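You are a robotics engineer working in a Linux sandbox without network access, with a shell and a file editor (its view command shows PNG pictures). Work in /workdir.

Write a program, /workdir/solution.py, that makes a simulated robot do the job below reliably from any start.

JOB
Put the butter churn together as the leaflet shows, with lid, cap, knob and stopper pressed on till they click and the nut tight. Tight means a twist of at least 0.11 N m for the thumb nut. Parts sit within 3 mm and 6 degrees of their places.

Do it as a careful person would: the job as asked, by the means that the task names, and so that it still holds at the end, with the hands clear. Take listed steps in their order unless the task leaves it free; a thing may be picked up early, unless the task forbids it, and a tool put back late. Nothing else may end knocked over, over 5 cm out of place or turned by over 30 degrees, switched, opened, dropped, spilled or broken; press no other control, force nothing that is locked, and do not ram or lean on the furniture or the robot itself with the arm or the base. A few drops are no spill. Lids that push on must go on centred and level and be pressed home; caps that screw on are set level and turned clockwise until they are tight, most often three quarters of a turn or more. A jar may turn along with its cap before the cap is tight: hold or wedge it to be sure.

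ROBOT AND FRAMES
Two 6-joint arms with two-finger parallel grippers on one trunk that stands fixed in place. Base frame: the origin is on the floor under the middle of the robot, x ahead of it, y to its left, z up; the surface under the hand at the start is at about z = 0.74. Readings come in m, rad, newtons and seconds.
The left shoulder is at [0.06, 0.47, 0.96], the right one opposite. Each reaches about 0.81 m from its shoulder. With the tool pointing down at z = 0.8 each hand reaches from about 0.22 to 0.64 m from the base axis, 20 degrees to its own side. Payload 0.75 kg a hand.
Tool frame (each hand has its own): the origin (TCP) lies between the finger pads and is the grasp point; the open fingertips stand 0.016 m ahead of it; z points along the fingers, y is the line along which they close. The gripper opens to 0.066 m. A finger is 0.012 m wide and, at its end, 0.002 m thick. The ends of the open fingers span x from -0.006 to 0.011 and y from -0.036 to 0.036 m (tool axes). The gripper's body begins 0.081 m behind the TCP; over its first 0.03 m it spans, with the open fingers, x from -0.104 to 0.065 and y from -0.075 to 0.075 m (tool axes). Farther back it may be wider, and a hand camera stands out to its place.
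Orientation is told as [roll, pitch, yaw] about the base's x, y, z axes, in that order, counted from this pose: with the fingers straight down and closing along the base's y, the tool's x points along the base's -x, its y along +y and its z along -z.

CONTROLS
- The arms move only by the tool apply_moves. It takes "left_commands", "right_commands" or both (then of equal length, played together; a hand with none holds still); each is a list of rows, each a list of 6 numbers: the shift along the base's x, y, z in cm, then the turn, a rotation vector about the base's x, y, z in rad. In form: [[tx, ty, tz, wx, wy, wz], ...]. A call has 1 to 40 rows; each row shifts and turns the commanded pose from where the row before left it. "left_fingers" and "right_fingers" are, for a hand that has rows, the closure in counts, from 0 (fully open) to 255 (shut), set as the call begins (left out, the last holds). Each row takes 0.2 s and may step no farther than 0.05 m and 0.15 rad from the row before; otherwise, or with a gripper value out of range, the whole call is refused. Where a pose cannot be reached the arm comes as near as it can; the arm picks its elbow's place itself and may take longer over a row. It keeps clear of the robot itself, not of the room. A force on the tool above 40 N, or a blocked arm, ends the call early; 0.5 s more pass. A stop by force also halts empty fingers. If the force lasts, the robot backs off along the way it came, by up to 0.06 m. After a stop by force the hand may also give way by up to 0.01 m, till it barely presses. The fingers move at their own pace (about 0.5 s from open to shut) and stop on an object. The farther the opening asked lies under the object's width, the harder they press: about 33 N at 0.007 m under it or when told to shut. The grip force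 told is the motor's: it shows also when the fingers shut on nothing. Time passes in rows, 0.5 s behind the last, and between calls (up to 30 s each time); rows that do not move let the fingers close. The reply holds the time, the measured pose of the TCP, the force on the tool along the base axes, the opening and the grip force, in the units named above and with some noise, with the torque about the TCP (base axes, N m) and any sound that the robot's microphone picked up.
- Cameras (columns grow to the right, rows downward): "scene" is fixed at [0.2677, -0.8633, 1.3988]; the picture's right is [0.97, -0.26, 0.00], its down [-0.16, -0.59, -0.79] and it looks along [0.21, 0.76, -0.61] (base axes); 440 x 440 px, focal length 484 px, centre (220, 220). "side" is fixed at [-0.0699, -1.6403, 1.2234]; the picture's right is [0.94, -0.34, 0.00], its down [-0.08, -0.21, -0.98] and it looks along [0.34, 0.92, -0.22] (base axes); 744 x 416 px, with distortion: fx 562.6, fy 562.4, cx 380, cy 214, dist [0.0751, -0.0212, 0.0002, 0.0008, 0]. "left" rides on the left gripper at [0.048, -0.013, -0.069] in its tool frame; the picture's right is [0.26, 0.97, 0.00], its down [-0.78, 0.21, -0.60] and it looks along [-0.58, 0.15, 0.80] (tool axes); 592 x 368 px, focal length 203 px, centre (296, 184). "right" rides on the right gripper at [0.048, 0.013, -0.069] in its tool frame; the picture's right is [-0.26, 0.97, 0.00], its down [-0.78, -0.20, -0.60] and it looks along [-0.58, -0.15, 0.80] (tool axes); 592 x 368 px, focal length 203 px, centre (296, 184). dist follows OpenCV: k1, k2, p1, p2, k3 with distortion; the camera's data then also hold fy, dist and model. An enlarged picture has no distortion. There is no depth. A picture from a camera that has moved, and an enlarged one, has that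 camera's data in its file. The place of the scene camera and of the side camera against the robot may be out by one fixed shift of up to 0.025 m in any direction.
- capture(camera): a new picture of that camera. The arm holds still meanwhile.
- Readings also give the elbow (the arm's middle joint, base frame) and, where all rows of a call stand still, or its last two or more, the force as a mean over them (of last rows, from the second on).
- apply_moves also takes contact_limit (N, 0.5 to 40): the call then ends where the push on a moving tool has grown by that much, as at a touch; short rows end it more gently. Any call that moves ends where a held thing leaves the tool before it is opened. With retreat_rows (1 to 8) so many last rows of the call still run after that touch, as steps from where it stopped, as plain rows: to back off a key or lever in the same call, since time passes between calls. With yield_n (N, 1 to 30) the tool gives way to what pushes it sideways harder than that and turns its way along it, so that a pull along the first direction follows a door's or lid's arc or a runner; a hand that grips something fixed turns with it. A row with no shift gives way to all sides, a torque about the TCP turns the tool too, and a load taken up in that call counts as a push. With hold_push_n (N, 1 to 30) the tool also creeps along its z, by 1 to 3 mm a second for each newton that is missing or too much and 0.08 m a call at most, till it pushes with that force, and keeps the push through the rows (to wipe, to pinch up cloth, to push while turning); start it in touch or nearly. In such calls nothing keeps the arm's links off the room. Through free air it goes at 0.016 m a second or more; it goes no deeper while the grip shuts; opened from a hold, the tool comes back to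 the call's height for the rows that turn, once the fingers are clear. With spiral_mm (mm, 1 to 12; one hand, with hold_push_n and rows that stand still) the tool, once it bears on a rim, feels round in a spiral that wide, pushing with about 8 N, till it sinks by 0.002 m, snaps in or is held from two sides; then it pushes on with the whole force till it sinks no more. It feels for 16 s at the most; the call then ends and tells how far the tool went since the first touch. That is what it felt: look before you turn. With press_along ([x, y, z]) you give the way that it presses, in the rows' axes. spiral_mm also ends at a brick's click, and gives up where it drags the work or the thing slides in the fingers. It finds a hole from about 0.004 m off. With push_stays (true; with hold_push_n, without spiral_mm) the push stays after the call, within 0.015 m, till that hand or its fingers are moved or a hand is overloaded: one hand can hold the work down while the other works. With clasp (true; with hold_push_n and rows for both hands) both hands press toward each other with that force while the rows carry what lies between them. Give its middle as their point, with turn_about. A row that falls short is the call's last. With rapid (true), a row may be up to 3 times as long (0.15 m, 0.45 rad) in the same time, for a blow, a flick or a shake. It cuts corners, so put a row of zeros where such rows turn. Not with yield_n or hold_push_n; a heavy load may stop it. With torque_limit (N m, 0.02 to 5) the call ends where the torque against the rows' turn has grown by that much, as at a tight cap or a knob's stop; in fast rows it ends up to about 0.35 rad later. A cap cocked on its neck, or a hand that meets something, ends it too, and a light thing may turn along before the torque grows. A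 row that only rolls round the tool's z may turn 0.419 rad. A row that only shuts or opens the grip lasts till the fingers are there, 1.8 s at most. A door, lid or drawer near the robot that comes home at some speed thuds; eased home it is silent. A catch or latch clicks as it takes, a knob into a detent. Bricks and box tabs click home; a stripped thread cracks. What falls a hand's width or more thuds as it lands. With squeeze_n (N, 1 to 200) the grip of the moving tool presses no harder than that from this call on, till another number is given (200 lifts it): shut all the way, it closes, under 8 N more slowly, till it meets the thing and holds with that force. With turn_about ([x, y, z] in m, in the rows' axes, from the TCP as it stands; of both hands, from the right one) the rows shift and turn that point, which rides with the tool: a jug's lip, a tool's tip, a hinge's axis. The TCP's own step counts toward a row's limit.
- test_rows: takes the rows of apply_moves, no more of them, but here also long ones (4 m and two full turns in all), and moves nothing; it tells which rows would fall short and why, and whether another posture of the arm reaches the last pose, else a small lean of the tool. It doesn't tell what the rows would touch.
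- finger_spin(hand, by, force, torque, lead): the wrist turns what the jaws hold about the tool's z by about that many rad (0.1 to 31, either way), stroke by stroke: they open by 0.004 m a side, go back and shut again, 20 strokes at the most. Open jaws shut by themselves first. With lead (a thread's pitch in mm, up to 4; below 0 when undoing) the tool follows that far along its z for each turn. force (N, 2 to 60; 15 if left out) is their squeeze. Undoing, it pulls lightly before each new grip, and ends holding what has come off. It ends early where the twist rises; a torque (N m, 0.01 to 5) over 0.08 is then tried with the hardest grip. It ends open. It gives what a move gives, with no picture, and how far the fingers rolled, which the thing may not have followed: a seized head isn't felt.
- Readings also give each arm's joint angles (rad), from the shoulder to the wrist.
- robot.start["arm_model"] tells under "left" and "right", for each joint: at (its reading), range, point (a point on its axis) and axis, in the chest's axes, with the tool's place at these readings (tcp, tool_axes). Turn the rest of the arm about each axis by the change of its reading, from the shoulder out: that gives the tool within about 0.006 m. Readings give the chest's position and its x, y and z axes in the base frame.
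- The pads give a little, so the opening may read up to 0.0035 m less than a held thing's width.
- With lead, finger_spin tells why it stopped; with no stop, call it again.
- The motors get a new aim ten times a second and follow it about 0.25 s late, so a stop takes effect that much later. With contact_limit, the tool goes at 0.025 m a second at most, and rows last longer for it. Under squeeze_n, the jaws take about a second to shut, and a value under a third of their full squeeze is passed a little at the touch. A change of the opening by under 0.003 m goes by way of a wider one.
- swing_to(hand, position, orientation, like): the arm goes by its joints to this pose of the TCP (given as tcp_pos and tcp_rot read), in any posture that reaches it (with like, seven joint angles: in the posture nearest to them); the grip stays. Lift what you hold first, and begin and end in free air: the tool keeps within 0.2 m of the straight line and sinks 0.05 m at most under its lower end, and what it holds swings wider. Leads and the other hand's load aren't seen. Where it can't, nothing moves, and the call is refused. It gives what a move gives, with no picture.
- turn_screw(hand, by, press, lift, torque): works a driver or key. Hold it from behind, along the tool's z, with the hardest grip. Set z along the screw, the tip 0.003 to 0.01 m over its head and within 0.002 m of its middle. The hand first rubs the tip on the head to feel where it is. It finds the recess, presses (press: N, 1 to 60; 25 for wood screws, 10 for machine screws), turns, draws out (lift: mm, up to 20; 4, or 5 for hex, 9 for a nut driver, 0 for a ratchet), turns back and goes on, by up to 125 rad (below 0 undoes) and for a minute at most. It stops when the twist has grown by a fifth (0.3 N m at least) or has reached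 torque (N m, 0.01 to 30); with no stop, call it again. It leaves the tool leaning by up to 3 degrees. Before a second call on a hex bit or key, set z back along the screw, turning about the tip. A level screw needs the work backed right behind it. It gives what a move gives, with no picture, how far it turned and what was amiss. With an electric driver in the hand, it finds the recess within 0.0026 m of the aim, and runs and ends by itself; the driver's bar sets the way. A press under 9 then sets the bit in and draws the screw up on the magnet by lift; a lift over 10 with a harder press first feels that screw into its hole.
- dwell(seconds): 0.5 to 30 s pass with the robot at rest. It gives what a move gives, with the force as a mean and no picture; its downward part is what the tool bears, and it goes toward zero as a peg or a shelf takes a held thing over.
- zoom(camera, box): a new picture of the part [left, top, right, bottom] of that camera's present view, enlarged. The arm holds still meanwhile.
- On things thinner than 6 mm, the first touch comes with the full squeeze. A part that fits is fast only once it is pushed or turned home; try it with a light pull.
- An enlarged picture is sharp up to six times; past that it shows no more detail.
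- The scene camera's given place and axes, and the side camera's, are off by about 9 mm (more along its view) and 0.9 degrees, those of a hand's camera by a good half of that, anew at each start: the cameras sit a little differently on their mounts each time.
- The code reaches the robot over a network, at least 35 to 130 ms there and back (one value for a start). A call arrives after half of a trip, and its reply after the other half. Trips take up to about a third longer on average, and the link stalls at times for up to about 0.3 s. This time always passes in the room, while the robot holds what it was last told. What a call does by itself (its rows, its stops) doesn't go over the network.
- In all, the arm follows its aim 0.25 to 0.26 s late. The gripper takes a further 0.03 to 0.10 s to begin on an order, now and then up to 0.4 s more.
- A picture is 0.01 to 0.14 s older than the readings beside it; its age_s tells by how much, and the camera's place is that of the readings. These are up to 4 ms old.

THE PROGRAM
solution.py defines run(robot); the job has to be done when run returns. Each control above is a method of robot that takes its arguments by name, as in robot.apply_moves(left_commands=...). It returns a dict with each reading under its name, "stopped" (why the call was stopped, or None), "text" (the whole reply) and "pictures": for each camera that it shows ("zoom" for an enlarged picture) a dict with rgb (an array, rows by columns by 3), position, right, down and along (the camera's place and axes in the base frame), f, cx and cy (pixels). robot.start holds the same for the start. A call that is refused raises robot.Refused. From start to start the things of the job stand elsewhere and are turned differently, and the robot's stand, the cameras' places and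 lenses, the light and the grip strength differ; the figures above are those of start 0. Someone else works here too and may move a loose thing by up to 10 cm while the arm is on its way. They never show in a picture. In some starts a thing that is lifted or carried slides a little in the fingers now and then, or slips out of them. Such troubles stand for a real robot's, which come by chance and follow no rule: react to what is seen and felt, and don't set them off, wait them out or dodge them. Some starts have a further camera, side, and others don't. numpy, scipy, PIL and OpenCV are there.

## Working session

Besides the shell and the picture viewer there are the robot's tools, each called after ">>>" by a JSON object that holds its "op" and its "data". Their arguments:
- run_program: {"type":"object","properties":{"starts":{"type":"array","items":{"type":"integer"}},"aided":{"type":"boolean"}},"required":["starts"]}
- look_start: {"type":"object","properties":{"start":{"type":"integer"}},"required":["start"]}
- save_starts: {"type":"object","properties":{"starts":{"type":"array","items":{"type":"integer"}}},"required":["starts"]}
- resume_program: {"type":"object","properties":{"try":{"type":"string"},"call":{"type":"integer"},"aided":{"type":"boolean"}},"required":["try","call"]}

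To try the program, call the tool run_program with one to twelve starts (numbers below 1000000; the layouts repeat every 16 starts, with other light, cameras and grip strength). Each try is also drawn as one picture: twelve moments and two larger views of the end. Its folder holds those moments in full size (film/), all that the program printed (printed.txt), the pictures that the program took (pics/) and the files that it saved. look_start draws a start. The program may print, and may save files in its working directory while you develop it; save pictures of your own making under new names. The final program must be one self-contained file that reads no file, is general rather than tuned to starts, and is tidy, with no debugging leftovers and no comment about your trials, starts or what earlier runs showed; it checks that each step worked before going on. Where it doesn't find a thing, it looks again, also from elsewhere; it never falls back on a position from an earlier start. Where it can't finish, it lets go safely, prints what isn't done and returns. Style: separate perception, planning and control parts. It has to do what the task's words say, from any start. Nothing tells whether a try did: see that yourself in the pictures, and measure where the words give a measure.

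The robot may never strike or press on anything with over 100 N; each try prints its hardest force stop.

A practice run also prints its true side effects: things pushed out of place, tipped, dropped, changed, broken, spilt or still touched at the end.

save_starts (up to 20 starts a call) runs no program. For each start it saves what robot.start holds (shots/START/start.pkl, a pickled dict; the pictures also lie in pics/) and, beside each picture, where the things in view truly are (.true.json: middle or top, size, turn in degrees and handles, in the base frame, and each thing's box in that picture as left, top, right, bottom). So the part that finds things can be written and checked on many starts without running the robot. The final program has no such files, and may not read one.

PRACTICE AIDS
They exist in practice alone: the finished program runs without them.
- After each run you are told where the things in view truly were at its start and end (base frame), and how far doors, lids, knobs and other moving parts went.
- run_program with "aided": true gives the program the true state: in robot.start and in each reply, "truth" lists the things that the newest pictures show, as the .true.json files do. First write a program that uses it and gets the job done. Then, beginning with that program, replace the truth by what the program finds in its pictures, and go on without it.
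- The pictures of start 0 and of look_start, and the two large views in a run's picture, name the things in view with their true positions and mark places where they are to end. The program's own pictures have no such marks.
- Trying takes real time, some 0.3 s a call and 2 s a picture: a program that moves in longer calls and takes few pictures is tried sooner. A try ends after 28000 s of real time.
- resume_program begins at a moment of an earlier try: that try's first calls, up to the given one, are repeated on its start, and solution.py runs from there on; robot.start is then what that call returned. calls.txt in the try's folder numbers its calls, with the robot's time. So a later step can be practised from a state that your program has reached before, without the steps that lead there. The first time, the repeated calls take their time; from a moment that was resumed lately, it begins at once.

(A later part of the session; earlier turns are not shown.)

```bash
cd /workdir; wc -l src/*; cat src/g_job.py
```

```text
   182 src/a_geometry.py
   159 src/b2_parts.py
   189 src/b_shapes.py
    77 src/base0.py
   164 src/c2_search.py
   219 src/c3_eye.py
   162 src/c_fit.py
   211 src/d_plan.py
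    68 src/dev.py
   188 src/e_control.py
   376 src/f_hand.py
   534 src/g_job.py
  2529 total


# =============================================================================
# The job
# =============================================================================

class Scout:
    """Searches the table for parts with the hand cameras, patch by patch."""

    ROWS = (0.48, 0.24, 0.0, -0.24, -0.48)
    PATCHES = [np.array([x, y, BOARD]) for y in ROWS for x in (0.42, 0.6, 0.76)]
    FRONT = [np.array([0.27, y, BOARD]) for y in ROWS[::-1]]

    def __init__(self, hands, room):
        self.hands, self.room = hands, room

    def tours(self, parts):
        """Lists of (patch, the hand's roll): outward from where a part was last seen, then again from aside."""
        hints = [np.r_[self.room.last_seen[part][:2], BOARD] for part in parts if part in self.room.last_seen]
        sides = (np.pi / 2, -np.pi / 2)
        if len(parts) == 1 and hints:
            patches = sorted(self.PATCHES + self.FRONT, key=lambda patch: norm(patch - hints[0]))
            yield [(hints[0], 0.0)]
            yield [(hints[0], roll) for roll in sides]
            for first in range(0, len(patches), 4):
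                yield [(patch, 0.0) for patch in patches[first:first + 4]]
        else:
            yield [(patch, 0.0) for patch in self.PATCHES]
            yield [(patch, 0.0) for patch in self.FRONT]
        for roll in sides:
            yield [(patch, roll) for patch in self.PATCHES + self.FRONT]

    def find(self, parts):
        """Puts the parts into the room."""
        merits = dict.fromkeys(parts, 0.0)
        for tour in self.tours(parts):
            surveys = [survey for survey in itertools.starmap(self.survey, tour) if survey]
            for part in (part for part in parts if merits[part] < LIKELY):
                fit = self.pick_out(part, surveys, {other: frame for other, frame in self.room.places.items()
                                                    if merits.get(other, SURE) >= LIKELY})
                if fit.merit > max(FOUND, merits[part]):
                    merits[part] = fit.merit
                    self.room.update(part, fit.frame)
            if min(merits.values()) >= LIKELY:
                return
        if min(merits.values()) < FOUND:
            raise Setback("not found: " + ", ".join(part.name for part in parts if merits[part] < FOUND))

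    def pick_out(self, part, surveys, known):
        """The best fit of a part in the surveys; a doubtful one gets a closer look."""
        best, mistaken = Fit(pose()), []
        while best.merit < LIKELY and len(mistaken) < min(3, len(surveys)):
            fit = search(part, surveys, known, mistaken)
            log('scout', part.name, f'{fit.score:.2f} {fit.colour:.2f} m{fit.merit:.2f} n{fit.count}', fmt(fit.frame), TD(part, fit.frame), f'cpu {time.process_time():.0f}')  #dev
            mistaken.append(carry(fit.frame, part.middle))
            hand = 0.1 < fit.merit < SURE and self.look_at(mistaken[-1], 0.0)
            if hand:
                fit = settled(part, hand.identify(part, fit.frame, 0.035))
                log('closer', part.name, f'{fit.score:.2f} {fit.colour:.2f} m{fit.merit:.2f} n{fit.count}', fmt(fit.frame), TD(part, fit.frame), f'v{DEV["n"]}')  #dev
            best = max(best, fit, key=lambda fit: fit.merit)
        return best

    def find_churn(self):
        """Finds the churn anew after it has been moved: by its lid, or before that by the jar."""
        part = LID if LID in self.room.built else JAR
        frame, level = self.room.places[part], TABLE + seat_of(LID)[2, 3] * (part is LID)
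        for roll in (0.0, np.pi / 2, -np.pi / 2):
            survey = self.survey(np.r_[frame[:2, 3], level + 0.005], roll)
            fit = search(part, [survey] if survey else [], {}, [], level)
            log('churn', part.name, f'{fit.score:.2f} m{fit.merit:.2f}', fmt(fit.frame), TD(part, fit.frame))  #dev
            if fit.merit > FOUND:
                return self.room.update(part, spun(heading((fit.frame if part is LID else frame)[:3, 0]), fit.frame[:3, 3]))

    def look_at(self, point, roll):
        """Brings the nearest free hand to where its camera sees a point; gives that hand."""
        def effort(hand):
            return hand.part is not None, hand.body.reach(point) - 0.03 * (hand.pose[1, 3] * hand.side < 0.4)

        return next((hand for hand in sorted(self.hands, key=effort) if hand.look_at(point, roll)), None)

    def survey(self, patch, roll):
        hand = self.look_at(patch, roll)
        view = hand and hand.camera.view(patch + circle(8) * 0.17)
        SURVEY(view, patch, hand)  #dev
        return view and Survey(view, patch + Z * 0.005, 0.16)


class Job:
    """The leaflet's steps. Each is checked, and tried again from where things stand if it has not worked."""

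    ATTEMPTS = 7
    WORK_SPOTS = [(0.29, y) for y in (0.0, 0.02, -0.02, 0.04, -0.04)]
    LID_TURN = np.pi
    TIGHT = 0.25

    def __init__(self, robot):
        self.link, self.room = Link(robot), Room()
        self.hands = [Hand(self.link, name, self.room) for name in ("left", "right")]
        self.hands[0].partner, self.hands[1].partner = self.hands[::-1]
        self.scout = Scout(self.hands, self.room)
        self.worker = self.hands[0]
        self.done = []
        self.clicks_before = {}

    def work(self):
        self.attempt(self.prepare)
        steps = {JAR: self.stand_jar, PADDLE: self.stand_paddle, LID: self.fit_lid, GEAR: self.fit_gear,
                 CAP: self.fit_cap, WHEEL: self.fit_wheel, NUT: self.fit_nut, KNOB: self.fit_knob,
                 STOPPER: self.fit_stopper}
        for part in PARTS:
            if part in self.done: continue  #dev
            log('=====', part.name)  #dev
            self.attempt(steps[part])
            self.done.append(part)
            checkpoint(part.name, self)  #dev

    def attempt(self, step):
        setback = None
        for number in range(self.ATTEMPTS):
            try:
                if setback:
                    self.recover(setback, number)
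                return step()
            except Setback as newest:
                log('SETBACK', newest); TR(*DEV['truth'])  #dev
                setback = newest
        raise setback

    def recover(self, setback, number):
        """Draws back and finds out where things are. A part that has failed twice in one grip is set down."""
        self.regain()
        if isinstance(setback, Missing) and setback.part in self.room.built:
            self.scout.find_churn()
        elif isinstance(setback, Missing):
            self.room.lose(setback.part, self.room.places[setback.part][:3, 3])
        elif number % 3 == 0 and self.worker.part not in (None, PADDLE):
            self.worker.set_down(self.resting_spot(self.worker))

    def regain(self):
        for hand in self.hands:
            try:
                hand.regain()
            except Setback as setback:
                print("while drawing back:", setback)

    def withdraw(self):
        """Sets down whatever is still held and takes both hands away."""
        for hand in (self.worker, self.worker.partner):
            for _ in range(3):
                try:
                    if hand.holds():
                        hand.set_down(self.resting_spot(hand))
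                    hand.park()
                    break
                except Setback:
                    self.regain()

    def prepare(self):
        for hand in sorted(self.hands, key=lambda hand: -abs(hand.pose[1, 3])):
            hand.park()
        for hand in self.hands:
            if not hand.calibrate():
                raise Setback(f"the {hand.name} camera does not see its fingers")
        self.scout.find([part for part in (LID, JAR, PADDLE, WHEEL, STOPPER, GEAR, KNOB, CAP, NUT)
                         if part not in self.room.places])
        log('SURVEY', [(p.name, TD(p, f)) for p, f in self.room.places.items()])  #dev
        checkpoint('survey', self)  #dev

    # ---- moves that the steps share ----

    def resting_spot(self, hand):
        spots = [(x, y * hand.side) for x in (0.3, 0.34, 0.26) for y in (0.25, 0.3, 0.35, 0.2)]
        return self.room.free_spot(hand.part, spots, hand.part.size / 2 + 0.06)

    def fetch(self, part):
        """Gives a hand that holds the part. Where it can stand by itself it is gripped anew till it is held straight."""
        for _ in range(4):
            hand = next((hand for hand in self.hands if hand.part is part), None)
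            if hand is None:
                if part not in self.room.places:
                    self.scout.find([part])
                point = self.room.places[part][:3, 3]
                hand = min(self.hands, key=lambda hand: (hand.best_grip(part)[0], hand.body.reach(point)))
                self.worker = hand
                hand.partner.park()
                hand.pick(part)
            if part in (JAR, PADDLE) or hand.grip.firm and hand.lean() < (4 if part is NUT else 13) * DEG:
                return hand
            hand.set_down(self.resting_spot(hand))
        raise Setback(f"the {part.name} cannot be held straight")

    def seat(self, part, spin=0.0):
        return self.room.places[SEATS[part][0]] @ seat_of(part, spin)

    def look_at_churn(self, hand, near, part):
        """Measures the churn, and what the part sits on, from a good place near the given pose of the hand."""
        base = SEATS[part][0]
        main = base if base is JAR else LID
        sights = [(main, Z * 0.06), (base, seat_of(part)[:3, 3])]
        hand.travel(hand.viewpoint(near, *sights))
        hand.sight(main, 0.02)
        hand.sight(main, 0.004)
        if WHEEL in self.room.built:
            self.inspect(hand, WHEEL)

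    def bring(self, part, spins, hover, roll=0.0):
        """Lines the part up so high over its seat; gives the hand and the part's turn there."""
        room, hand = self.room, self.fetch(part)
        seats = [self.seat(part, spin) @ inverse(hand.held) for spin in spins]
        spin = spins[hand.best_of(seats, part.width + 0.012, hover + 0.03, roll=roll)]
        above = self.seat(part, spin)
        above[2, 3] = max(above[2, 3] + hover + 0.02, room.top_of_churn() + 0.017)
        self.look_at_churn(hand, above @ inverse(hand.held), part)
        hand.check_load()
        if hand.lean() > (6 if part is NUT else 17) * DEG:
            raise Setback(f"the {part.name} has turned in the fingers")
        over = shifted(self.seat(part, spin), Z * hover) @ inverse(hand.held)
        hand.arm.rebase()
        hand.move(shifted(over, Z * (hand.pose[2, 3] - over[2, 3])), over)
        return hand, spin

    def put_on(self, part, spins, hover, rest, wriggle=0.0, roll=0.0):
        """Brings the part onto its seat, to within the height rest. Teeth and squares are wriggled into each other."""
        hand, spin = self.bring(part, spins, hover, roll)
        base = SEATS[part][0]

        def aim():
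            hand.track(base)
            return shifted(self.seat(part, spin), Z * hover)

        for _ in range(3):
            hand.line_up(aim)
            self.clicks_before[part] = self.link.clicks
            for twist in np.array([0, 1, -1, 2, -2, 3, -3] if wriggle else [0]) * wriggle:
                hand.lower(shifted(self.seat(part, spin + twist), Z * (THREAD_START - seat_of(NUT)[2, 3]) * (part is NUT)))
                hand.check_load()
                hand.track(base)
                offset = (inverse(self.seat(part, spin)) @ hand.load)[:3, 3]
                log('  REL', part.name, fmt(inverse(self.seat(part, spin)) @ hand.load)); TR(part.name)  #dev
                if offset[2] < rest and norm(offset[:2]) < 3 * MM:
                    return hand
                if offset[2] > hover - 6 * MM and part is not GEAR:
                    break
            hand.move(hand.hand_for(shifted(self.seat(part, spin), Z * (hover + 0.004))), pace=0.004)
        raise Setback(f"the {part.name} does not go on")

    def inspect(self, hand, part):
        """Measures a part on the churn; gives its offset from its seat."""
        seat, believed = self.seat(part), self.room.places[part]
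        turn_there = heading((inverse(seat) @ believed)[:3, 0])
        guess = shifted(seat @ spun(turn_there), Z * (believed[2, 3] - seat[2, 3]) * (part is NUT))
        fit = hand.measure(part, spun_poses(part, guess), 0.004, freedom=(3 * MM, 0.03, 0.2))
        offset = inverse(seat) @ fit.frame
        log('  INSPECT', part.name, f'{fit.score:.2f} {fit.colour:.2f} n{fit.count}', fmt(offset), f'v{DEV["n"]}'); TR(part.name)  #dev
        if fit.merit < FOUND:
            raise Missing(part)
        self.room.places[part] = fit.frame
        return offset[:3, 3]

    def sits(self, hand, part, height):
        """Whether the part is seen in its seat, to within a height. A doubt is settled by a look from a better place."""
        for better in (False, True):
            try:
                if better:
                    self.look_at_churn(hand, shifted(hand.pose, Z * 0.01), part)
                else:
                    hand.track(JAR if part is PADDLE else LID)
                offset = self.inspect(hand, part)
                if norm(offset[:2]) < 2.5 * MM and offset[2] < height:
                    return True
            except Setback:
                if better:
                    raise
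        return False

    def confirm(self, hand, part, height=1.8 * MM):
        """Counts a part to the churn if it is seen in its seat."""
        if not self.sits(hand, part, height):
            raise Setback(f"the {part.name} does not sit in its place")
        self.room.built.append(part)

    def press_from_above(self, hand, part, point, opening, forces):
        """Presses a part home with the fingertips on a point of it, till it clicks."""
        def tips_at(height, spin):
            return pose(carry(self.room.places[part], point) + Z * height, tool_rotation(0, 0, spin)) @ pose(-FINGERTIP)

        spin = ALL_ROUND[hand.best_of([tips_at(0.003, spin) for spin in ALL_ROUND], opening, without=[PADDLE])]
        hand.travel(tips_at(0.045, spin), opening=opening)
        hand.sight(LID, 0.015)
        hand.move(tips_at(0.012, spin))

        def goal():
            hand.sight(LID, 0.005)
            return tips_at(0.003, spin)

        hand.steer(goal, np.array([1.2, 1.2, 2.0]))
        hand.arm.rebase()
        hand.move(tips_at(-0.002, spin), pace=0.002)
        hand.press_home(self.clicks_before[part], forces)
        hand.move(tips_at(0.045, spin))
        if self.link.clicks == self.clicks_before[part]:
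            raise Setback(f"the {part.name} has not clicked")

    def snap_on(self, part, hover):
        """Puts on a round part that clicks: first pressed in the grip, then if need be from above."""
        if part not in self.room.built:
            hand = self.put_on(part, ALL_ROUND, hover, 0.4 * hover)
            try:
                hand.press_home(self.clicks_before[part], (6, 9, 12, 15, 18))
            finally:
                hand.let_go()
            self.confirm(hand, part, 0.4 * hover)
        if self.link.clicks == self.clicks_before[part]:
            self.press_from_above(self.worker, part, Z * part.height, 0.005, (10, 14, 18, 22))
        if not self.sits(self.worker, part, 2.2 * MM):
            raise Setback(f"the {part.name} is not pressed home")

    # ---- the steps ----

    def stand_jar(self):
        """Stands the jar where both hands can work on it from straight above."""
        hand = self.fetch(JAR)
        hand.set_down(self.room.free_spot(JAR, self.WORK_SPOTS, 0.12))
        if angle_between(self.room.places[JAR][:3, 2], Z) > 3 * DEG:
            raise Setback("the jar does not stand level")
        self.room.built.append(JAR)

    def stand_paddle(self):
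        hand = self.fetch(PADDLE)

        def over_socket(height):
            return pose(carry(self.room.places[JAR], seat_of(PADDLE)[:3, 3]) + Z * height, rotation)

        rotation = np.eye(3)
        rotation = hand.placing([over_socket(0) @ spun(spin) for spin in ALL_ROUND], 0.14, [JAR])[:3, :3]
        self.look_at_churn(hand, over_socket(0.142) @ inverse(hand.held), PADDLE)
        hand.check_load()
        hand.arm.rebase()
        hand.move(shifted(hand.hand_for(over_socket(0.0)), Z * (hand.load[2, 3] - over_socket(0.0)[2, 3])),
                  hand.hand_for(over_socket(0.105)))
        hand.sight(JAR, 0.008)
        hand.arm.rebase()
        hand.move(hand.hand_for(over_socket(0.102)), hand.hand_for(over_socket(0.042)))
        hand.check_load()

        def aim():
            hand.sight(JAR, 0.006)
            return over_socket(0.02)

        hand.line_up(aim, 1.5)
        if hand.lower(over_socket(0)) > 5 * MM:
            raise Setback("the paddle does not go into its socket")
        hand.let_go(0.03)
        self.confirm(hand, PADDLE, 3 * MM)

    def fit_lid(self):
        if LID not in self.room.built:
            self.lay_lid()
        if self.link.clicks == self.clicks_before[LID]:
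            self.press_from_above(self.worker, LID, Z * 15.2 * MM, 0.017, (10, 14, 17, 20, 23))
        self.measure_square(self.worker)

    def lay_lid(self):
        """The lid hides the jar, so the jar is measured from two places aside, and its place inferred for between."""
        room, hand = self.room, self.fetch(LID)
        turned = turn(Z * self.LID_TURN)

        def hand_at(point, height):
            return hand.hand_for(pose(point + Z * height, turned))

        over = hand_at(room.places[JAR][:3, 3], 0.172)
        aside = min(circle(12), key=lambda way: sum(hand.doubt_from(shifted(over, way * offset), JAR, Z * JAR.height)
                                                    for offset in (0.11, 0.055)))
        hand.travel(shifted(over, aside * 0.11))
        hand.check_load()
        hand.sight(JAR, 0.02)
        self.inspect(hand, PADDLE)
        seen = [[carry(room.places[part], Z * part.height) for part in (JAR, PADDLE)]]
        hand.move(shifted(over, aside * 0.055))
        hand.sight(JAR, 0.008)
        seen.append([carry(room.places[part], Z * part.height) for part in (JAR, PADDLE)])
        rim, pin = 2 * np.array(seen[1]) - np.array(seen[0])
        log('seen', np.array(seen) * 1e3, rim * 1e3, pin * 1e3)  #dev
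        hand.move(hand_at(pin, 0.012))
        hand.line_up(lambda: pose(pin + Z * 0.004, turned), 1.5)
        hand.move(hand_at(pin, -0.012), pace=0.003)
        hand.line_up(lambda: pose(rim + Z * 0.004, turned), 1.2)
        self.clicks_before[LID] = self.link.clicks
        hand.lower(pose(rim - Z * 0.009, turned))
        hand.check_load()
        log('  REL lid', (hand.load[:3, 3] - rim) * 1e3, fmt(hand.load)); TR('lid', 'jar', 'paddle')  #dev
        if hand.load[2, 3] > rim[2] - 0.0015 or angle_between(hand.load[:3, 2], Z) > 3 * DEG:
            raise Setback("the lid does not go into the jar")
        hand.let_go()
        room.update(JAR, shifted(room.places[JAR], room.places[LID][:3, 3] - self.seat(LID)[:3, 3]))
        room.built.append(LID)

    def measure_square(self, hand):
        """Finds how the square on the paddle's shaft is turned, where it stands out of the lid."""
        lid = hand.sight(LID, 0.008)
        foot = pose(carry(lid, seat_of(PADDLE)[:3, 3] - seat_of(LID)[:3, 3]), self.room.places[PADDLE][:3, :3])
        foot = spun(heading(foot[:3, 0]), foot[:3, 3])
        view = hand.camera.view(carry(foot, SHAFT_END.creases[::5, :3]), 0.004)
        fits = [fit_pose(SHAFT_END, foot @ spun(angle), [view], MM, (0.7 * MM, 1e-4, 0.2))
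                for angle in np.array([0, -15, 15, -30, 30, 45]) * DEG]
        fit = max(fits, key=lambda fit: fit.score + 0.04 * (fit is fits[0]))
        log('  square', [(round(f.score, 2), round(heading(f.frame[:3, 0]) / DEG)) for f in fits]); SHOW(view, SHAFT_END, fit); TR('paddle', 'lid')  #dev
        if fit.score < 0.25:
            raise Setback("the paddle's shaft does not show in the lid")
        self.room.places[PADDLE] = fit.frame

    def turn_on_lid(self, part):
        return heading((inverse(self.room.places[LID]) @ self.room.places[part])[:3, 0])

    def fit_gear(self):
        hand = self.put_on(GEAR, self.turn_on_lid(PADDLE) + np.arange(4) * np.pi / 2, 0.021, 1.5 * MM, 8 * DEG)
        hand.let_go()
        self.confirm(hand, GEAR)

    def fit_cap(self):
        self.snap_on(CAP, 0.012)
        self.inspect(self.worker, GEAR)

    def fit_wheel(self):
        hand = self.put_on(WHEEL, meshing_turns(self.turn_on_lid(GEAR)), 0.045, 1.5 * MM, 3 * DEG)
        hand.let_go()
        self.confirm(hand, WHEEL)

    def fit_nut(self):
        """Runs the nut down stroke by stroke and tightens it, while the other hand holds the churn by its filler."""
        hand, ends = self.worker, 2.85
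        if NUT not in self.room.built:
            hand = self.put_on(NUT, ALL_ROUND, 0.0135, 8.2 * MM, roll=-1.2)
            self.room.places[NUT], hand.part = hand.load, None
            self.room.built.append(NUT)
            hand.arm.relax()
            hand.arm.roll(ends - hand.arm.q[5], sink=0.001, torque_limit=0.08)
        holding = False
        for _ in range(12):
            hand.arm.grip(NUT.width + 0.012, 3)
            hand.arm.roll(-ends - hand.arm.q[5])
            if not holding:
                holding = self.hold_churn(hand.partner)
            height = self.take_nut(hand)
            stopped = hand.arm.roll(2 * ends, 0.14 if height > 1.7 * MM else 0.075, 0.0005, torque_limit=0.08)
            log('  stroke', stopped, hand.arm.q[5], hand.arm.twisting)  #dev
            if stopped and self.tighten(hand):
                break
        else:
            raise Setback("the nut does not get tight")
        hand.arm.grip(NUT.width + 0.012, 3)
        hand.back_off(Z * 0.03)
        hand.partner.arm.grip(0.046)
        hand.partner.back_off(-0.06 * hand.partner.pose[:3, 2])
        hand.partner.park()
        if not self.sits(hand, NUT, 1.5 * MM):
            raise Setback("the nut is stuck above its seat")

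    def hold_churn(self, hand):
        """Grips the filler's neck from the far side, leaning clear of the hand at the nut."""
        rotation, seen = tool_rotation(-140 * DEG * hand.side, 65 * DEG, np.pi), self.room.places[LID]

        def at_neck(back=0.0, up=0.0):
            neck = carry(self.room.places[LID], np.array([FILLER, 0, 22.5]) * MM)
            return pose(neck + Z * up - rotation @ (FINGERTIP + Z * (back - 0.004)), rotation)

        def goal():
            hand.sight(LID, 0.005)
            return at_neck()

        hand.travel(at_neck(0.06, 0.01), opening=0.046)
        for back, up, radius in ((0.03, 0.005, 0.025), (0.0, 0.003, 0.008)):
            hand.sight(LID, radius)
            hand.arm.rebase()
            hand.move(at_neck(back, up), pace=0.005)
        hand.steer(goal, np.array([1.5, 1.5, 2.0]))
        hand.arm.relax()
        hand.arm.grip(0.034, 2)
        hand.arm.grip(0.0, 5)
        self.room.update(LID, seen)
        if abs(hand.arm.width - 0.027) > 0.004:
            raise Setback("the filler's neck is not in the grip")
        return True

    def take_nut(self, hand):
        """Closes the fingers on the nut, centred on its post; gives its height over its seat."""
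        hand.sight(LID, 0.008)
        height = self.inspect(hand, NUT)[2]

        def goal():
            hand.track(LID)
            return pose(self.seat(NUT)[:3, 3] + Z * (height + 0.005 + FINGERTIP[2]),
                        turn_onto(hand.pose[:3, 2], -Z) @ hand.pose[:3, :3])

        hand.steer(goal, np.array([1.0, 1.2, 1.3]))
        hand.arm.relax()
        hand.arm.grip(0.0, 5)
        if abs(hand.arm.width - NUT.width) > 0.003:
            raise Setback("the nut is not in the grip")
        return height

    def tighten(self, hand):
        """Turns on in small steps till the twist reads well over what is asked plus the wrist's own friction."""
        hand.arm.relax()
        twists = []
        for _ in range(10):
            hand.arm.roll(0.035, 0.02)
            twists.append(hand.arm.twisting)
            if len(twists) > 3 and np.mean(twists[-2:]) > self.TIGHT:
                break
        log('  tighten', np.array(twists), hand.arm.width); hand.camera.view(); TR('nut', 'lid')  #dev
        hand.arm.roll(-0.02)
        return max(np.convolve(twists, [0.5, 0.5])) > 0.8 * self.TIGHT

    def fit_knob(self):
        self.snap_on(KNOB, 0.02)

    def fit_stopper(self):
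        self.snap_on(STOPPER, 0.014)


def run(robot):
    robot = Spy(robot)  #dev
    if RESUME: robot.start = Unpick(open(RESUME, 'rb')).load()['start']  #dev
    job = Job(robot)
    job = DEVJOB(job, robot)  #dev
    try:
        job.work()
    except Setback as setback:
        print("stopped:", setback)
    job.withdraw()
    missing = [part.name for part in PARTS if part not in job.done]
    print("not done: " + ", ".join(missing) if missing else "the churn is put together")
    FINAL(job)  #dev
```

```bash
cd /workdir; cat src/f_hand.py
```

```text
class Hand:
    """An arm with its camera and what it holds: looking, picking up, lining up and setting down."""

    EYE_HEIGHT = 1.09

    def __init__(self, robot, name, room):
        self.name, self.room = name, room
        self.arm = Arm(robot, name)
        self.body = self.arm.body
        self.camera = HandCamera(robot, self.arm)
        self.side = np.sign(self.body.shoulder[1])
        self.part, self.held, self.grip, self.stance, self.partner = None, None, None, None, None

    @property
    def pose(self):
        return self.camera.hand

    @property
    def load(self):
        """The pose of the held part."""
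        return self.pose @ self.held

    # ---- moving ----

    def joints(self, hand, slack=0.008):
        return self.body.solve(self.camera.as_read(hand), slack)

    def can_reach(self, *hands, slack=0.008):
        return all(self.joints(hand, slack) is not None for hand in hands)

    def move(self, *hands, pace=0.008):
        self.arm.move(*map(self.camera.as_read, hands), pace=pace)

    def ease_in(self, hand, onward=-Z):
        self.arm.ease_in(self.camera.as_read(hand), onward)

    def bulk(self, opening=0.0):
        points = [HAND_BODY, finger_points(max(self.arm.width, opening))[::2]]
        return np.vstack(points + ([carry(self.held, self.part.hull)] if self.part else []))

    def travel(self, hand, opening=None, alone=True):
        """Goes to a pose by a clear way, as a rule after sending the other hand to its rest.

        The glass is carried low, all else above the small parts.
        """
        goal = self.camera.as_read(hand)
        self.arm.joints_for(goal)
        if alone:
            self.partner.park()
        joints = route(self.body, self.room, self.arm.tool, goal, self.bulk(opening or 0.0),
                       carry(self.partner.pose, self.partner.bulk()), BOARD + (0.02 if self.part is JAR else 0.055))
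        if joints is None:
            raise Setback(f"the {self.name} hand has no clear way")
        if self.part is JAR:
            joints = stairs(self.body, self.arm.q, joints)
        before = joints[-2] if len(joints) > 1 else self.arm.q
        ending = [before + share * (joints[-1] - before) for share in (0.6, 0.88, 1)]
        self.arm.follow([(2 * self.arm.q + joints[0]) / 3] + joints[:-1] + ending, opening=opening)
        self.arm.learn(goal, 0.25)

    def park(self):
        rest = pose((0.3, 0.47 * self.side, 1.04), tool_rotation(0))
        if gap(rest, self.pose)[0] > 0.03:
            self.travel(rest, None if self.part else FULL_OPENING, alone=False)

    def back_off(self, shift):
        """Goes straight by a shift, or as much of it as the arm allows."""
        for share in (1.0, 0.6, 0.3):
            if self.can_reach(shifted(self.pose, shift * share), slack=0.002):
                return self.move(shifted(self.pose, shift * share))

    def lift(self, rise):
        """Goes straight up; over the churn, at least till what it holds is clear of that."""
        if self.part and self.room.over_jar(self.load[:3, 3]):
            rise = max(rise, self.room.top_of_churn() + 0.012 - self.part.lowest(self.load))
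        if rise > 0:
            self.back_off(Z * rise)

    def steer(self, goal, tolerance, onward=-Z, tries=5):
        """Eases onto the pose that goal measures anew each time, till the fingertips are within tolerance (mm)."""
        for attempt in range(tries + 1):
            hand = goal()
            miss = np.abs(carry(inverse(hand) @ self.pose, FINGERTIP) - FINGERTIP) / MM / tolerance
            log('  miss', (carry(inverse(hand) @ self.pose, FINGERTIP) - FINGERTIP) / MM, round(gap(hand, self.pose)[1] / DEG, 1))  #dev
            if miss.max() < 1 + 0.15 * attempt and gap(hand, self.pose)[1] < (1.2 + 0.3 * attempt) * DEG:
                return
            if attempt < tries:
                self.ease_in(hand, onward)
        if miss.max() > 2.5:
            raise Setback(f"the {self.name} hand does not come to its place")

    def best_of(self, hands, opening, lift=0.03, without=(), roll=0.0):
        """The number of the pose that suits the arm best, near a roll of the wrist, and leaves the hand room."""
        costs = []
        for hand in hands:
            q = self.joints(hand, 0.015)
            space = -1 if q is None else self.room.hand_clearance(hand, opening, without, TABLE + 0.005)
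            costs.append(0.3 * abs(q[5] - roll) + abs(q[3]) + 0.5 * abs(q[4] - 1.4) + 200 * max(0.0, 0.008 - space)
                         if space > 0 and self.can_reach(shifted(hand, Z * lift)) else np.inf)
        if min(costs) == np.inf:
            raise Setback(f"the {self.name} hand has no room there")
        return int(np.argmin(costs))

    # ---- looking ----

    def calibrate(self):
        sights = []
        for opening in (0.016, 0.04, FULL_OPENING):
            self.arm.grip(opening)
            sights = self.camera.finger_views() + sights
        return self.camera.calibrate(sights)

    def look_at(self, point, roll=0.0):
        """Goes to where the camera sees a point from high up, above the fingers; tells whether there is such a place."""
        for tilt in sorted(np.arange(-20, 56, 5) * DEG, key=abs):
            rotation = tool_rotation(self.body.bearing(point), tilt, roll)
            ray = rotation @ unit([-0.3, 0, 1])
            eye = point + ray * (self.EYE_HEIGHT - point[2]) / min(ray[2], -0.2)
            there = pose(eye - rotation @ self.camera.mount[:3, 3], rotation)
            if self.can_reach(there, slack=0.03) and there[0, 3] > 0.18:
                self.travel(there, None if self.part else FULL_OPENING)
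                return True
        return False

    def screens(self, part, point, hand=None, distance=0.06):
        """What may hide a part at a point: the parts near it and the one in the hand."""
        screens = [(other.shape, self.room.places[other]) for other in self.room.neighbours(part, point, distance)
                   if other not in self.room.riders(part)]
        if self.part and self.part is not part:
            screens.append((self.part.shape, (self.pose if hand is None else hand) @ self.held))
        return screens

    def doubt_from(self, hand, part, point):
        """How uncertain a point of a part would be, measured with the hand in a pose."""
        frame = self.room.places[part]
        if not self.can_reach(hand, slack=0.02):
            return np.inf
        return self.camera.foresee(self.room.shape_of(part), frame, hand, self.screens(part, frame[:3, 3], hand), point)

    def viewpoint(self, hand, *sights):
        """A pose beside or above the given one from which the sights, each a part and a point of it, show well."""
        shifts = [way * offset + Z * rise for offset in (0.0, 0.03, 0.06, 0.1) for rise in (0.0, 0.04)
                  for way in circle(10 if offset else 1)]
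        shifts = [shift for shift in shifts
                  if not shift.any() or self.room.clearance(carry(shifted(hand, shift), self.bulk())) > 0.012]
        return shifted(hand, min(shifts, key=lambda shift: 0.004 * norm(shift) + sum(
            self.doubt_from(shifted(hand, shift), part, point) for part, point in sights)))

    def measure(self, part, guesses, radius, depth=3 * MM, freedom=(10 * MM, 0.08, 0.2)):
        """Fits a part that is within the radius of one of the guesses."""
        depths = np.linspace(-depth, depth, 1 + 2 * int(np.ceil(depth / (6 * MM))))
        fit = self.camera.locate(self.room.shape_of(part), guesses, radius, freedom, depths,
                                 self.screens(part, guesses[0][:3, 3]))
        if not part.period:
            fit.frame[:3, :3] = turn_onto(guesses[0][:3, 2], fit.frame[:3, 2]) @ guesses[0][:3, :3]
        return fit

    def identify(self, part, frame, radius):
        """Fits a loose part within the radius of a frame, however it stands or lies."""
        def measure(poses, radius=0.02, depth=0.0):
            return discounted(part, self.measure(part, poses, radius, depth, (20 * MM, 0.2, 0.3)))

        fit = measure(spun_poses(part, frame), radius, 12 * MM)
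        if part.period:
            centre, radius = (fit.frame, 0.006) if fit.merit > FOUND else (frame, radius)
            fit = max(fit, measure(spun_poses(part, centre, np.pi), radius), key=lambda fit: fit.merit)
        return any_stance(part, fit, frame, measure)

    def accept(self, part, fit, least=FOUND):
        """Takes a fit for the part's place, and an upright part as a plumb line."""
        log('sight', part.name, f'{fit.score:.2f} {fit.colour:.2f} n{fit.count}', fmt(fit.frame), f'v{DEV["n"]}')  #dev
        if fit.merit < least:
            raise Missing(part)
        if fit.score > 0.5 and angle_between(fit.frame[:3, 2], Z) < 7 * DEG:
            self.camera.level(fit, 1.0 if part.size > 0.05 else 0.5)
        self.room.update(part, fit.frame)
        return fit.frame

    def sight(self, part, radius):
        """Measures a part that is within the radius of where the room has it."""
        frame, roughly = self.room.places[part], radius > 0.01
        return self.accept(part, self.measure(part, spun_poses(part, frame) if roughly else [frame], radius,
                                              12 * MM if roughly else 3 * MM))

    def track(self, part):
        """Follows a part that has hardly moved, even where little of it shows."""
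        frame = self.room.places[part]
        fit = self.camera.track(self.room.shape_of(part), frame, self.screens(part, frame[:3, 3]))
        log('track', part.name, f'{fit.score:.2f} {fit.colour:.2f} n{fit.count}', fmt(fit.frame), f'v{DEV["n"]}')  #dev
        if fit.score < 0.4 or fit.count < 25:
            raise Setback(f"the {part.name} has shifted")
        self.room.update(part, fit.frame)
        return fit.frame

    # ---- picking up ----

    def grips(self, part, frame):
        """The ways in which the arm can take a part, as (cost, grip), cheapest first."""
        found = []
        for grip in all_grips(part, frame, frame[:3, 3] - self.body.shoulder):
            hand = frame @ grip.pose
            q = self.joints(hand) if self.body.slack(hand) > 0 else None
            if q is not None:
                found.append((grip.cost + 0.5 * angle_between(hand[:3, 2], -Z) + 0.12 * abs(q[5]) + 0.3 * abs(q[3])
                              + 3 * abs(hand[2, 1]) + 35 * max(0.0, 0.045 - self.body.slack(hand)), grip))
        return sorted(found, key=lambda option: option[0])

    def best_grip(self, part, ground=None):
        """The cheapest grip with room for the hand, and its cost. With the ground given, board edges count too."""
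        frame, best = self.room.places[part], (np.inf, None)
        floor, without = part.lowest(frame), [part] + [JAR] * bool(self.room.over_jar(frame[:3, 3]) and part is PADDLE)
        for cost, grip in self.grips(part, frame):
            if cost > best[0]:
                break
            hand = frame @ grip.pose
            way_in = [hand, standoff(part, frame, hand, 0.0), standoff(part, frame, hand, 0.02)]
            if not self.can_reach(*way_in) or grip.fouls():
                continue
            space = min(self.room.hand_clearance(place, grip.opening, without, floor) for place in way_in)
            tips = carry(hand, [FINGERTIP + (x, side * (grip.width + share * (grip.opening - grip.width)) / 2, 0)
                                for x in (-0.006, 0.006) for side in (-1, 1) for share in (0.4, 0.8, 1.3)])
            over = tips[:, 2].min() - floor
            cost += 60 * max(0.0, 0.016 - space) + 300 * max(0.0, 0.001 - over)
            if ground and over < BOARD - TABLE + 0.002:
                round_it = carry(frame, part.middle) + circle(16) * (part.size / 2 + 0.004)
                cost += 6 * ground.share("green", tips) * (ground.share("green", round_it) < 0.6)
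            if space > 0.003 and cost < best[0]:
                best = (cost, grip)
        return best

    def look_over(self, part):
        """Goes above a part and measures it, its neighbours and the ground round it; gives the best grip."""
        places, frame, grip = self.room.places, self.room.places[part], self.best_grip(part)[1]
        aboves = [standoff(part, frame, frame @ grip.pose, space) for space in (0.06, 0.04, 0.02)] if grip else []
        above = next((hand for hand in aboves if self.can_reach(hand, slack=0.015)
                      and self.camera.takes_in(carry(frame, part.corners), hand)), None)
        if above is not None:
            self.travel(above, FULL_OPENING)
        elif not self.look_at(carry(frame, part.middle)):
            raise Setback(f"the {part.name} is out of reach")
        self.accept(part, self.identify(part, frame, 0.04))
        for other in self.room.neighbours(part, places[part][:3, 3], 0.11):
            if other not in self.room.built:
                fit = self.measure(other, spun_poses(other, places[other]), 0.035, 6 * MM)
                if fit.merit > SURE:
                    self.room.update(other, fit.frame)
        foot = np.r_[places[part][:2, 3], part.lowest(places[part]) + 0.004]
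        view = self.camera.view([foot], 0.05, [(part.shape, places[part])])
        return self.best_grip(part, Survey(view, foot, 0.06))[1]

    def pick(self, part):
        places, grip = self.room.places, self.look_over(part)
        if grip is None:
            raise Setback(f"the {self.name} hand cannot take the {part.name}")

        def near():
            return standoff(part, places[part], places[part] @ grip.pose, 0.01)

        self.travel(near(), grip.opening)
        self.sight(part, 0.012)
        self.move(near(), shifted(places[part] @ grip.pose, Z * 0.002))
        self.steer(lambda: self.sight(part, 0.005) @ grip.pose, np.array([1.0, 1.5, 1.3]) * (3 if part is JAR else 1))
        self.stance = places[part][:3, :3]
        self.part, self.held, self.grip = part, inverse(self.pose) @ places.pop(part), grip
        self.arm.grip(grip.width + 0.008, 2)
        self.arm.grip(0.0, 5)
        log('  gripped', self.arm.width, self.arm.reply[self.name + '_grip_force'], fmt(self.held), self.arm.q)  #dev
        self.lift(0.025)
        self.check_load()

    # ---- holding ----

    def holds(self):
        return self.part is not None and self.arm.width > 0.35 * self.grip.width

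    def lean(self):
        """The angle of the fingers to the held part's axis, about the line they close on."""
        return float(np.arctan2(self.held[0, 2], -self.held[2, 2]))

    def check_load(self):
        """Measures how the part sits in the fingers; gives how far its foot has moved in them."""
        part, before = self.part, self.held
        if not self.holds():
            raise Setback(f"the {part.name} is not in the hand")
        fit = self.measure(part, [self.load], 0.006, freedom=(5 * MM, 0.1, 0.1))
        if fit.merit < 0.45:
            swung = [turned_about(self.load, turn(self.pose[:3, 1] * angle * DEG), carry(self.pose, FINGERTIP))
                     for angle in (0, -8, 8, -16, 16, -26, 26, -38, 38)]
            fit = max(fit, self.measure(part, swung, 0.015, 10 * MM), key=lambda f: f.merit)
        log('  load', f'{fit.score:.2f} {fit.colour:.2f}', fmt(inverse(fit.hand) @ fit.frame), self.arm.width, f'v{DEV["n"]}')  #dev
        if fit.merit < 0.25:
            raise Setback(f"the {part.name} cannot be made out in the hand")
        self.held = inverse(fit.hand) @ fit.frame
        return gap(before, self.held)[0]

    # ---- setting down ----

    def hand_for(self, frame):
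        """The hand's pose that puts the held part in a frame; a round part keeps its present turn."""
        if not self.part.period:
            frame = pose(frame[:3, 3], turn_onto(self.load[:3, 2], frame[:3, 2]) @ self.load[:3, :3])
        return frame @ inverse(self.held)

    def placing(self, frames, lift=0.03, without=()):
        """Of the frames the part may be put in, the one that suits the arm best as it stands."""
        return frames[self.best_of([frame @ inverse(self.held) for frame in frames], self.grip.width + 0.012,
                                   lift, without, self.arm.q[5])]

    def line_up(self, aim, tolerance=0.8):
        """Brings the held part to the frame that aim measures, and makes sure that it has not slid meanwhile."""
        for _ in range(3):
            self.steer(lambda: self.hand_for(aim()), np.array([tolerance, tolerance, 2.0]))
            if self.check_load() < tolerance * MM:
                break
        self.arm.rebase()

    def lower(self, frame, step=0.008):
        """Takes the held part straight down to a frame; gives the height at which something holds it up."""
        while True:
            height = self.load[2, 3] - frame[2, 3]
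            down = min(height + 0.002, step)
            self.move(self.hand_for(shifted(frame, Z * (height - down))), pace=0.002)
            left = self.load[2, 3] - frame[2, 3]
            log('  lower', round(down * 1e3, 1), (self.load[:3, 3] - frame[:3, 3]) * 1e3, self.arm.force)  #dev
            if left < 0.0003 or height - left < 0.25 * down:
                return left

    def press_home(self, clicks, forces):
        """Bears down, and harder and harder till more than so many clicks have been heard."""
        for force in forces:
            self.arm.press(force)
            log('  press', force, self.arm.force, self.pose[:3, 3] * 1e3)  #dev
            if self.arm.robot.clicks > clicks:
                break
        self.arm.relax()

    def let_go(self, space=0.02):
        part, frame = self.part, self.load
        self.arm.relax()
        self.room.places[part], self.part = self.load, None
        self.arm.grip(self.grip.width + 0.010)
        self.back_off(standoff(part, frame, self.pose, space)[:3, 3] - self.pose[:3, 3])

    def resting_pose(self, spot):
        """How the held part can rest on a spot of the table: upright, or tipped a little where the hand needs that,
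        or else as it lay, if possible with its top toward the arm."""
        part, axis = self.part, self.held[1, :3] * -np.sign(self.lean())
        toward = self.body.bearing(np.r_[spot, 0]) + np.pi - heading(self.stance[:, 2])
        choices = [(turn(axis * tip * DEG), ALL_ROUND) for tip in (0, 6, 12, 18) if part is not PADDLE]
        choices += [(self.stance, toward + np.arange(-30, 31, 10) * DEG), (self.stance, ALL_ROUND)]
        for rotation, turns in choices:
            frame = pose(-rotation @ part.middle * (1, 1, 0) - Z * part.lowest(pose(rotation=rotation)), rotation)
            with contextlib.suppress(Setback):
                return self.placing([spun(angle, (*spot, TABLE)) @ frame for angle in turns])
        raise Setback(f"the {part.name} cannot be set down")

    def set_down(self, spot):
        frame = self.resting_pose(spot)
        self.travel(shifted(frame, Z * 0.025) @ inverse(self.held))
        self.check_load()
        self.arm.rebase()
        self.move(self.hand_for(shifted(frame, Z * 0.008)), pace=0.004)
        self.lower(shifted(frame, -Z * 0.016), 0.005)
        self.let_go()

    def regain(self):
        """After a setback: notes what has been lost, lets go of anything fixed and draws back."""
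        self.arm.relax()
        if self.part and not self.holds():
            self.room.lose(self.part, self.load[:3, 3])
            self.part = None
        if self.part is None and self.arm.width < 0.036:
            self.arm.grip(self.arm.width + 0.012)
        self.lift(0.05 * (self.pose[2, 3] < 1.0))
```

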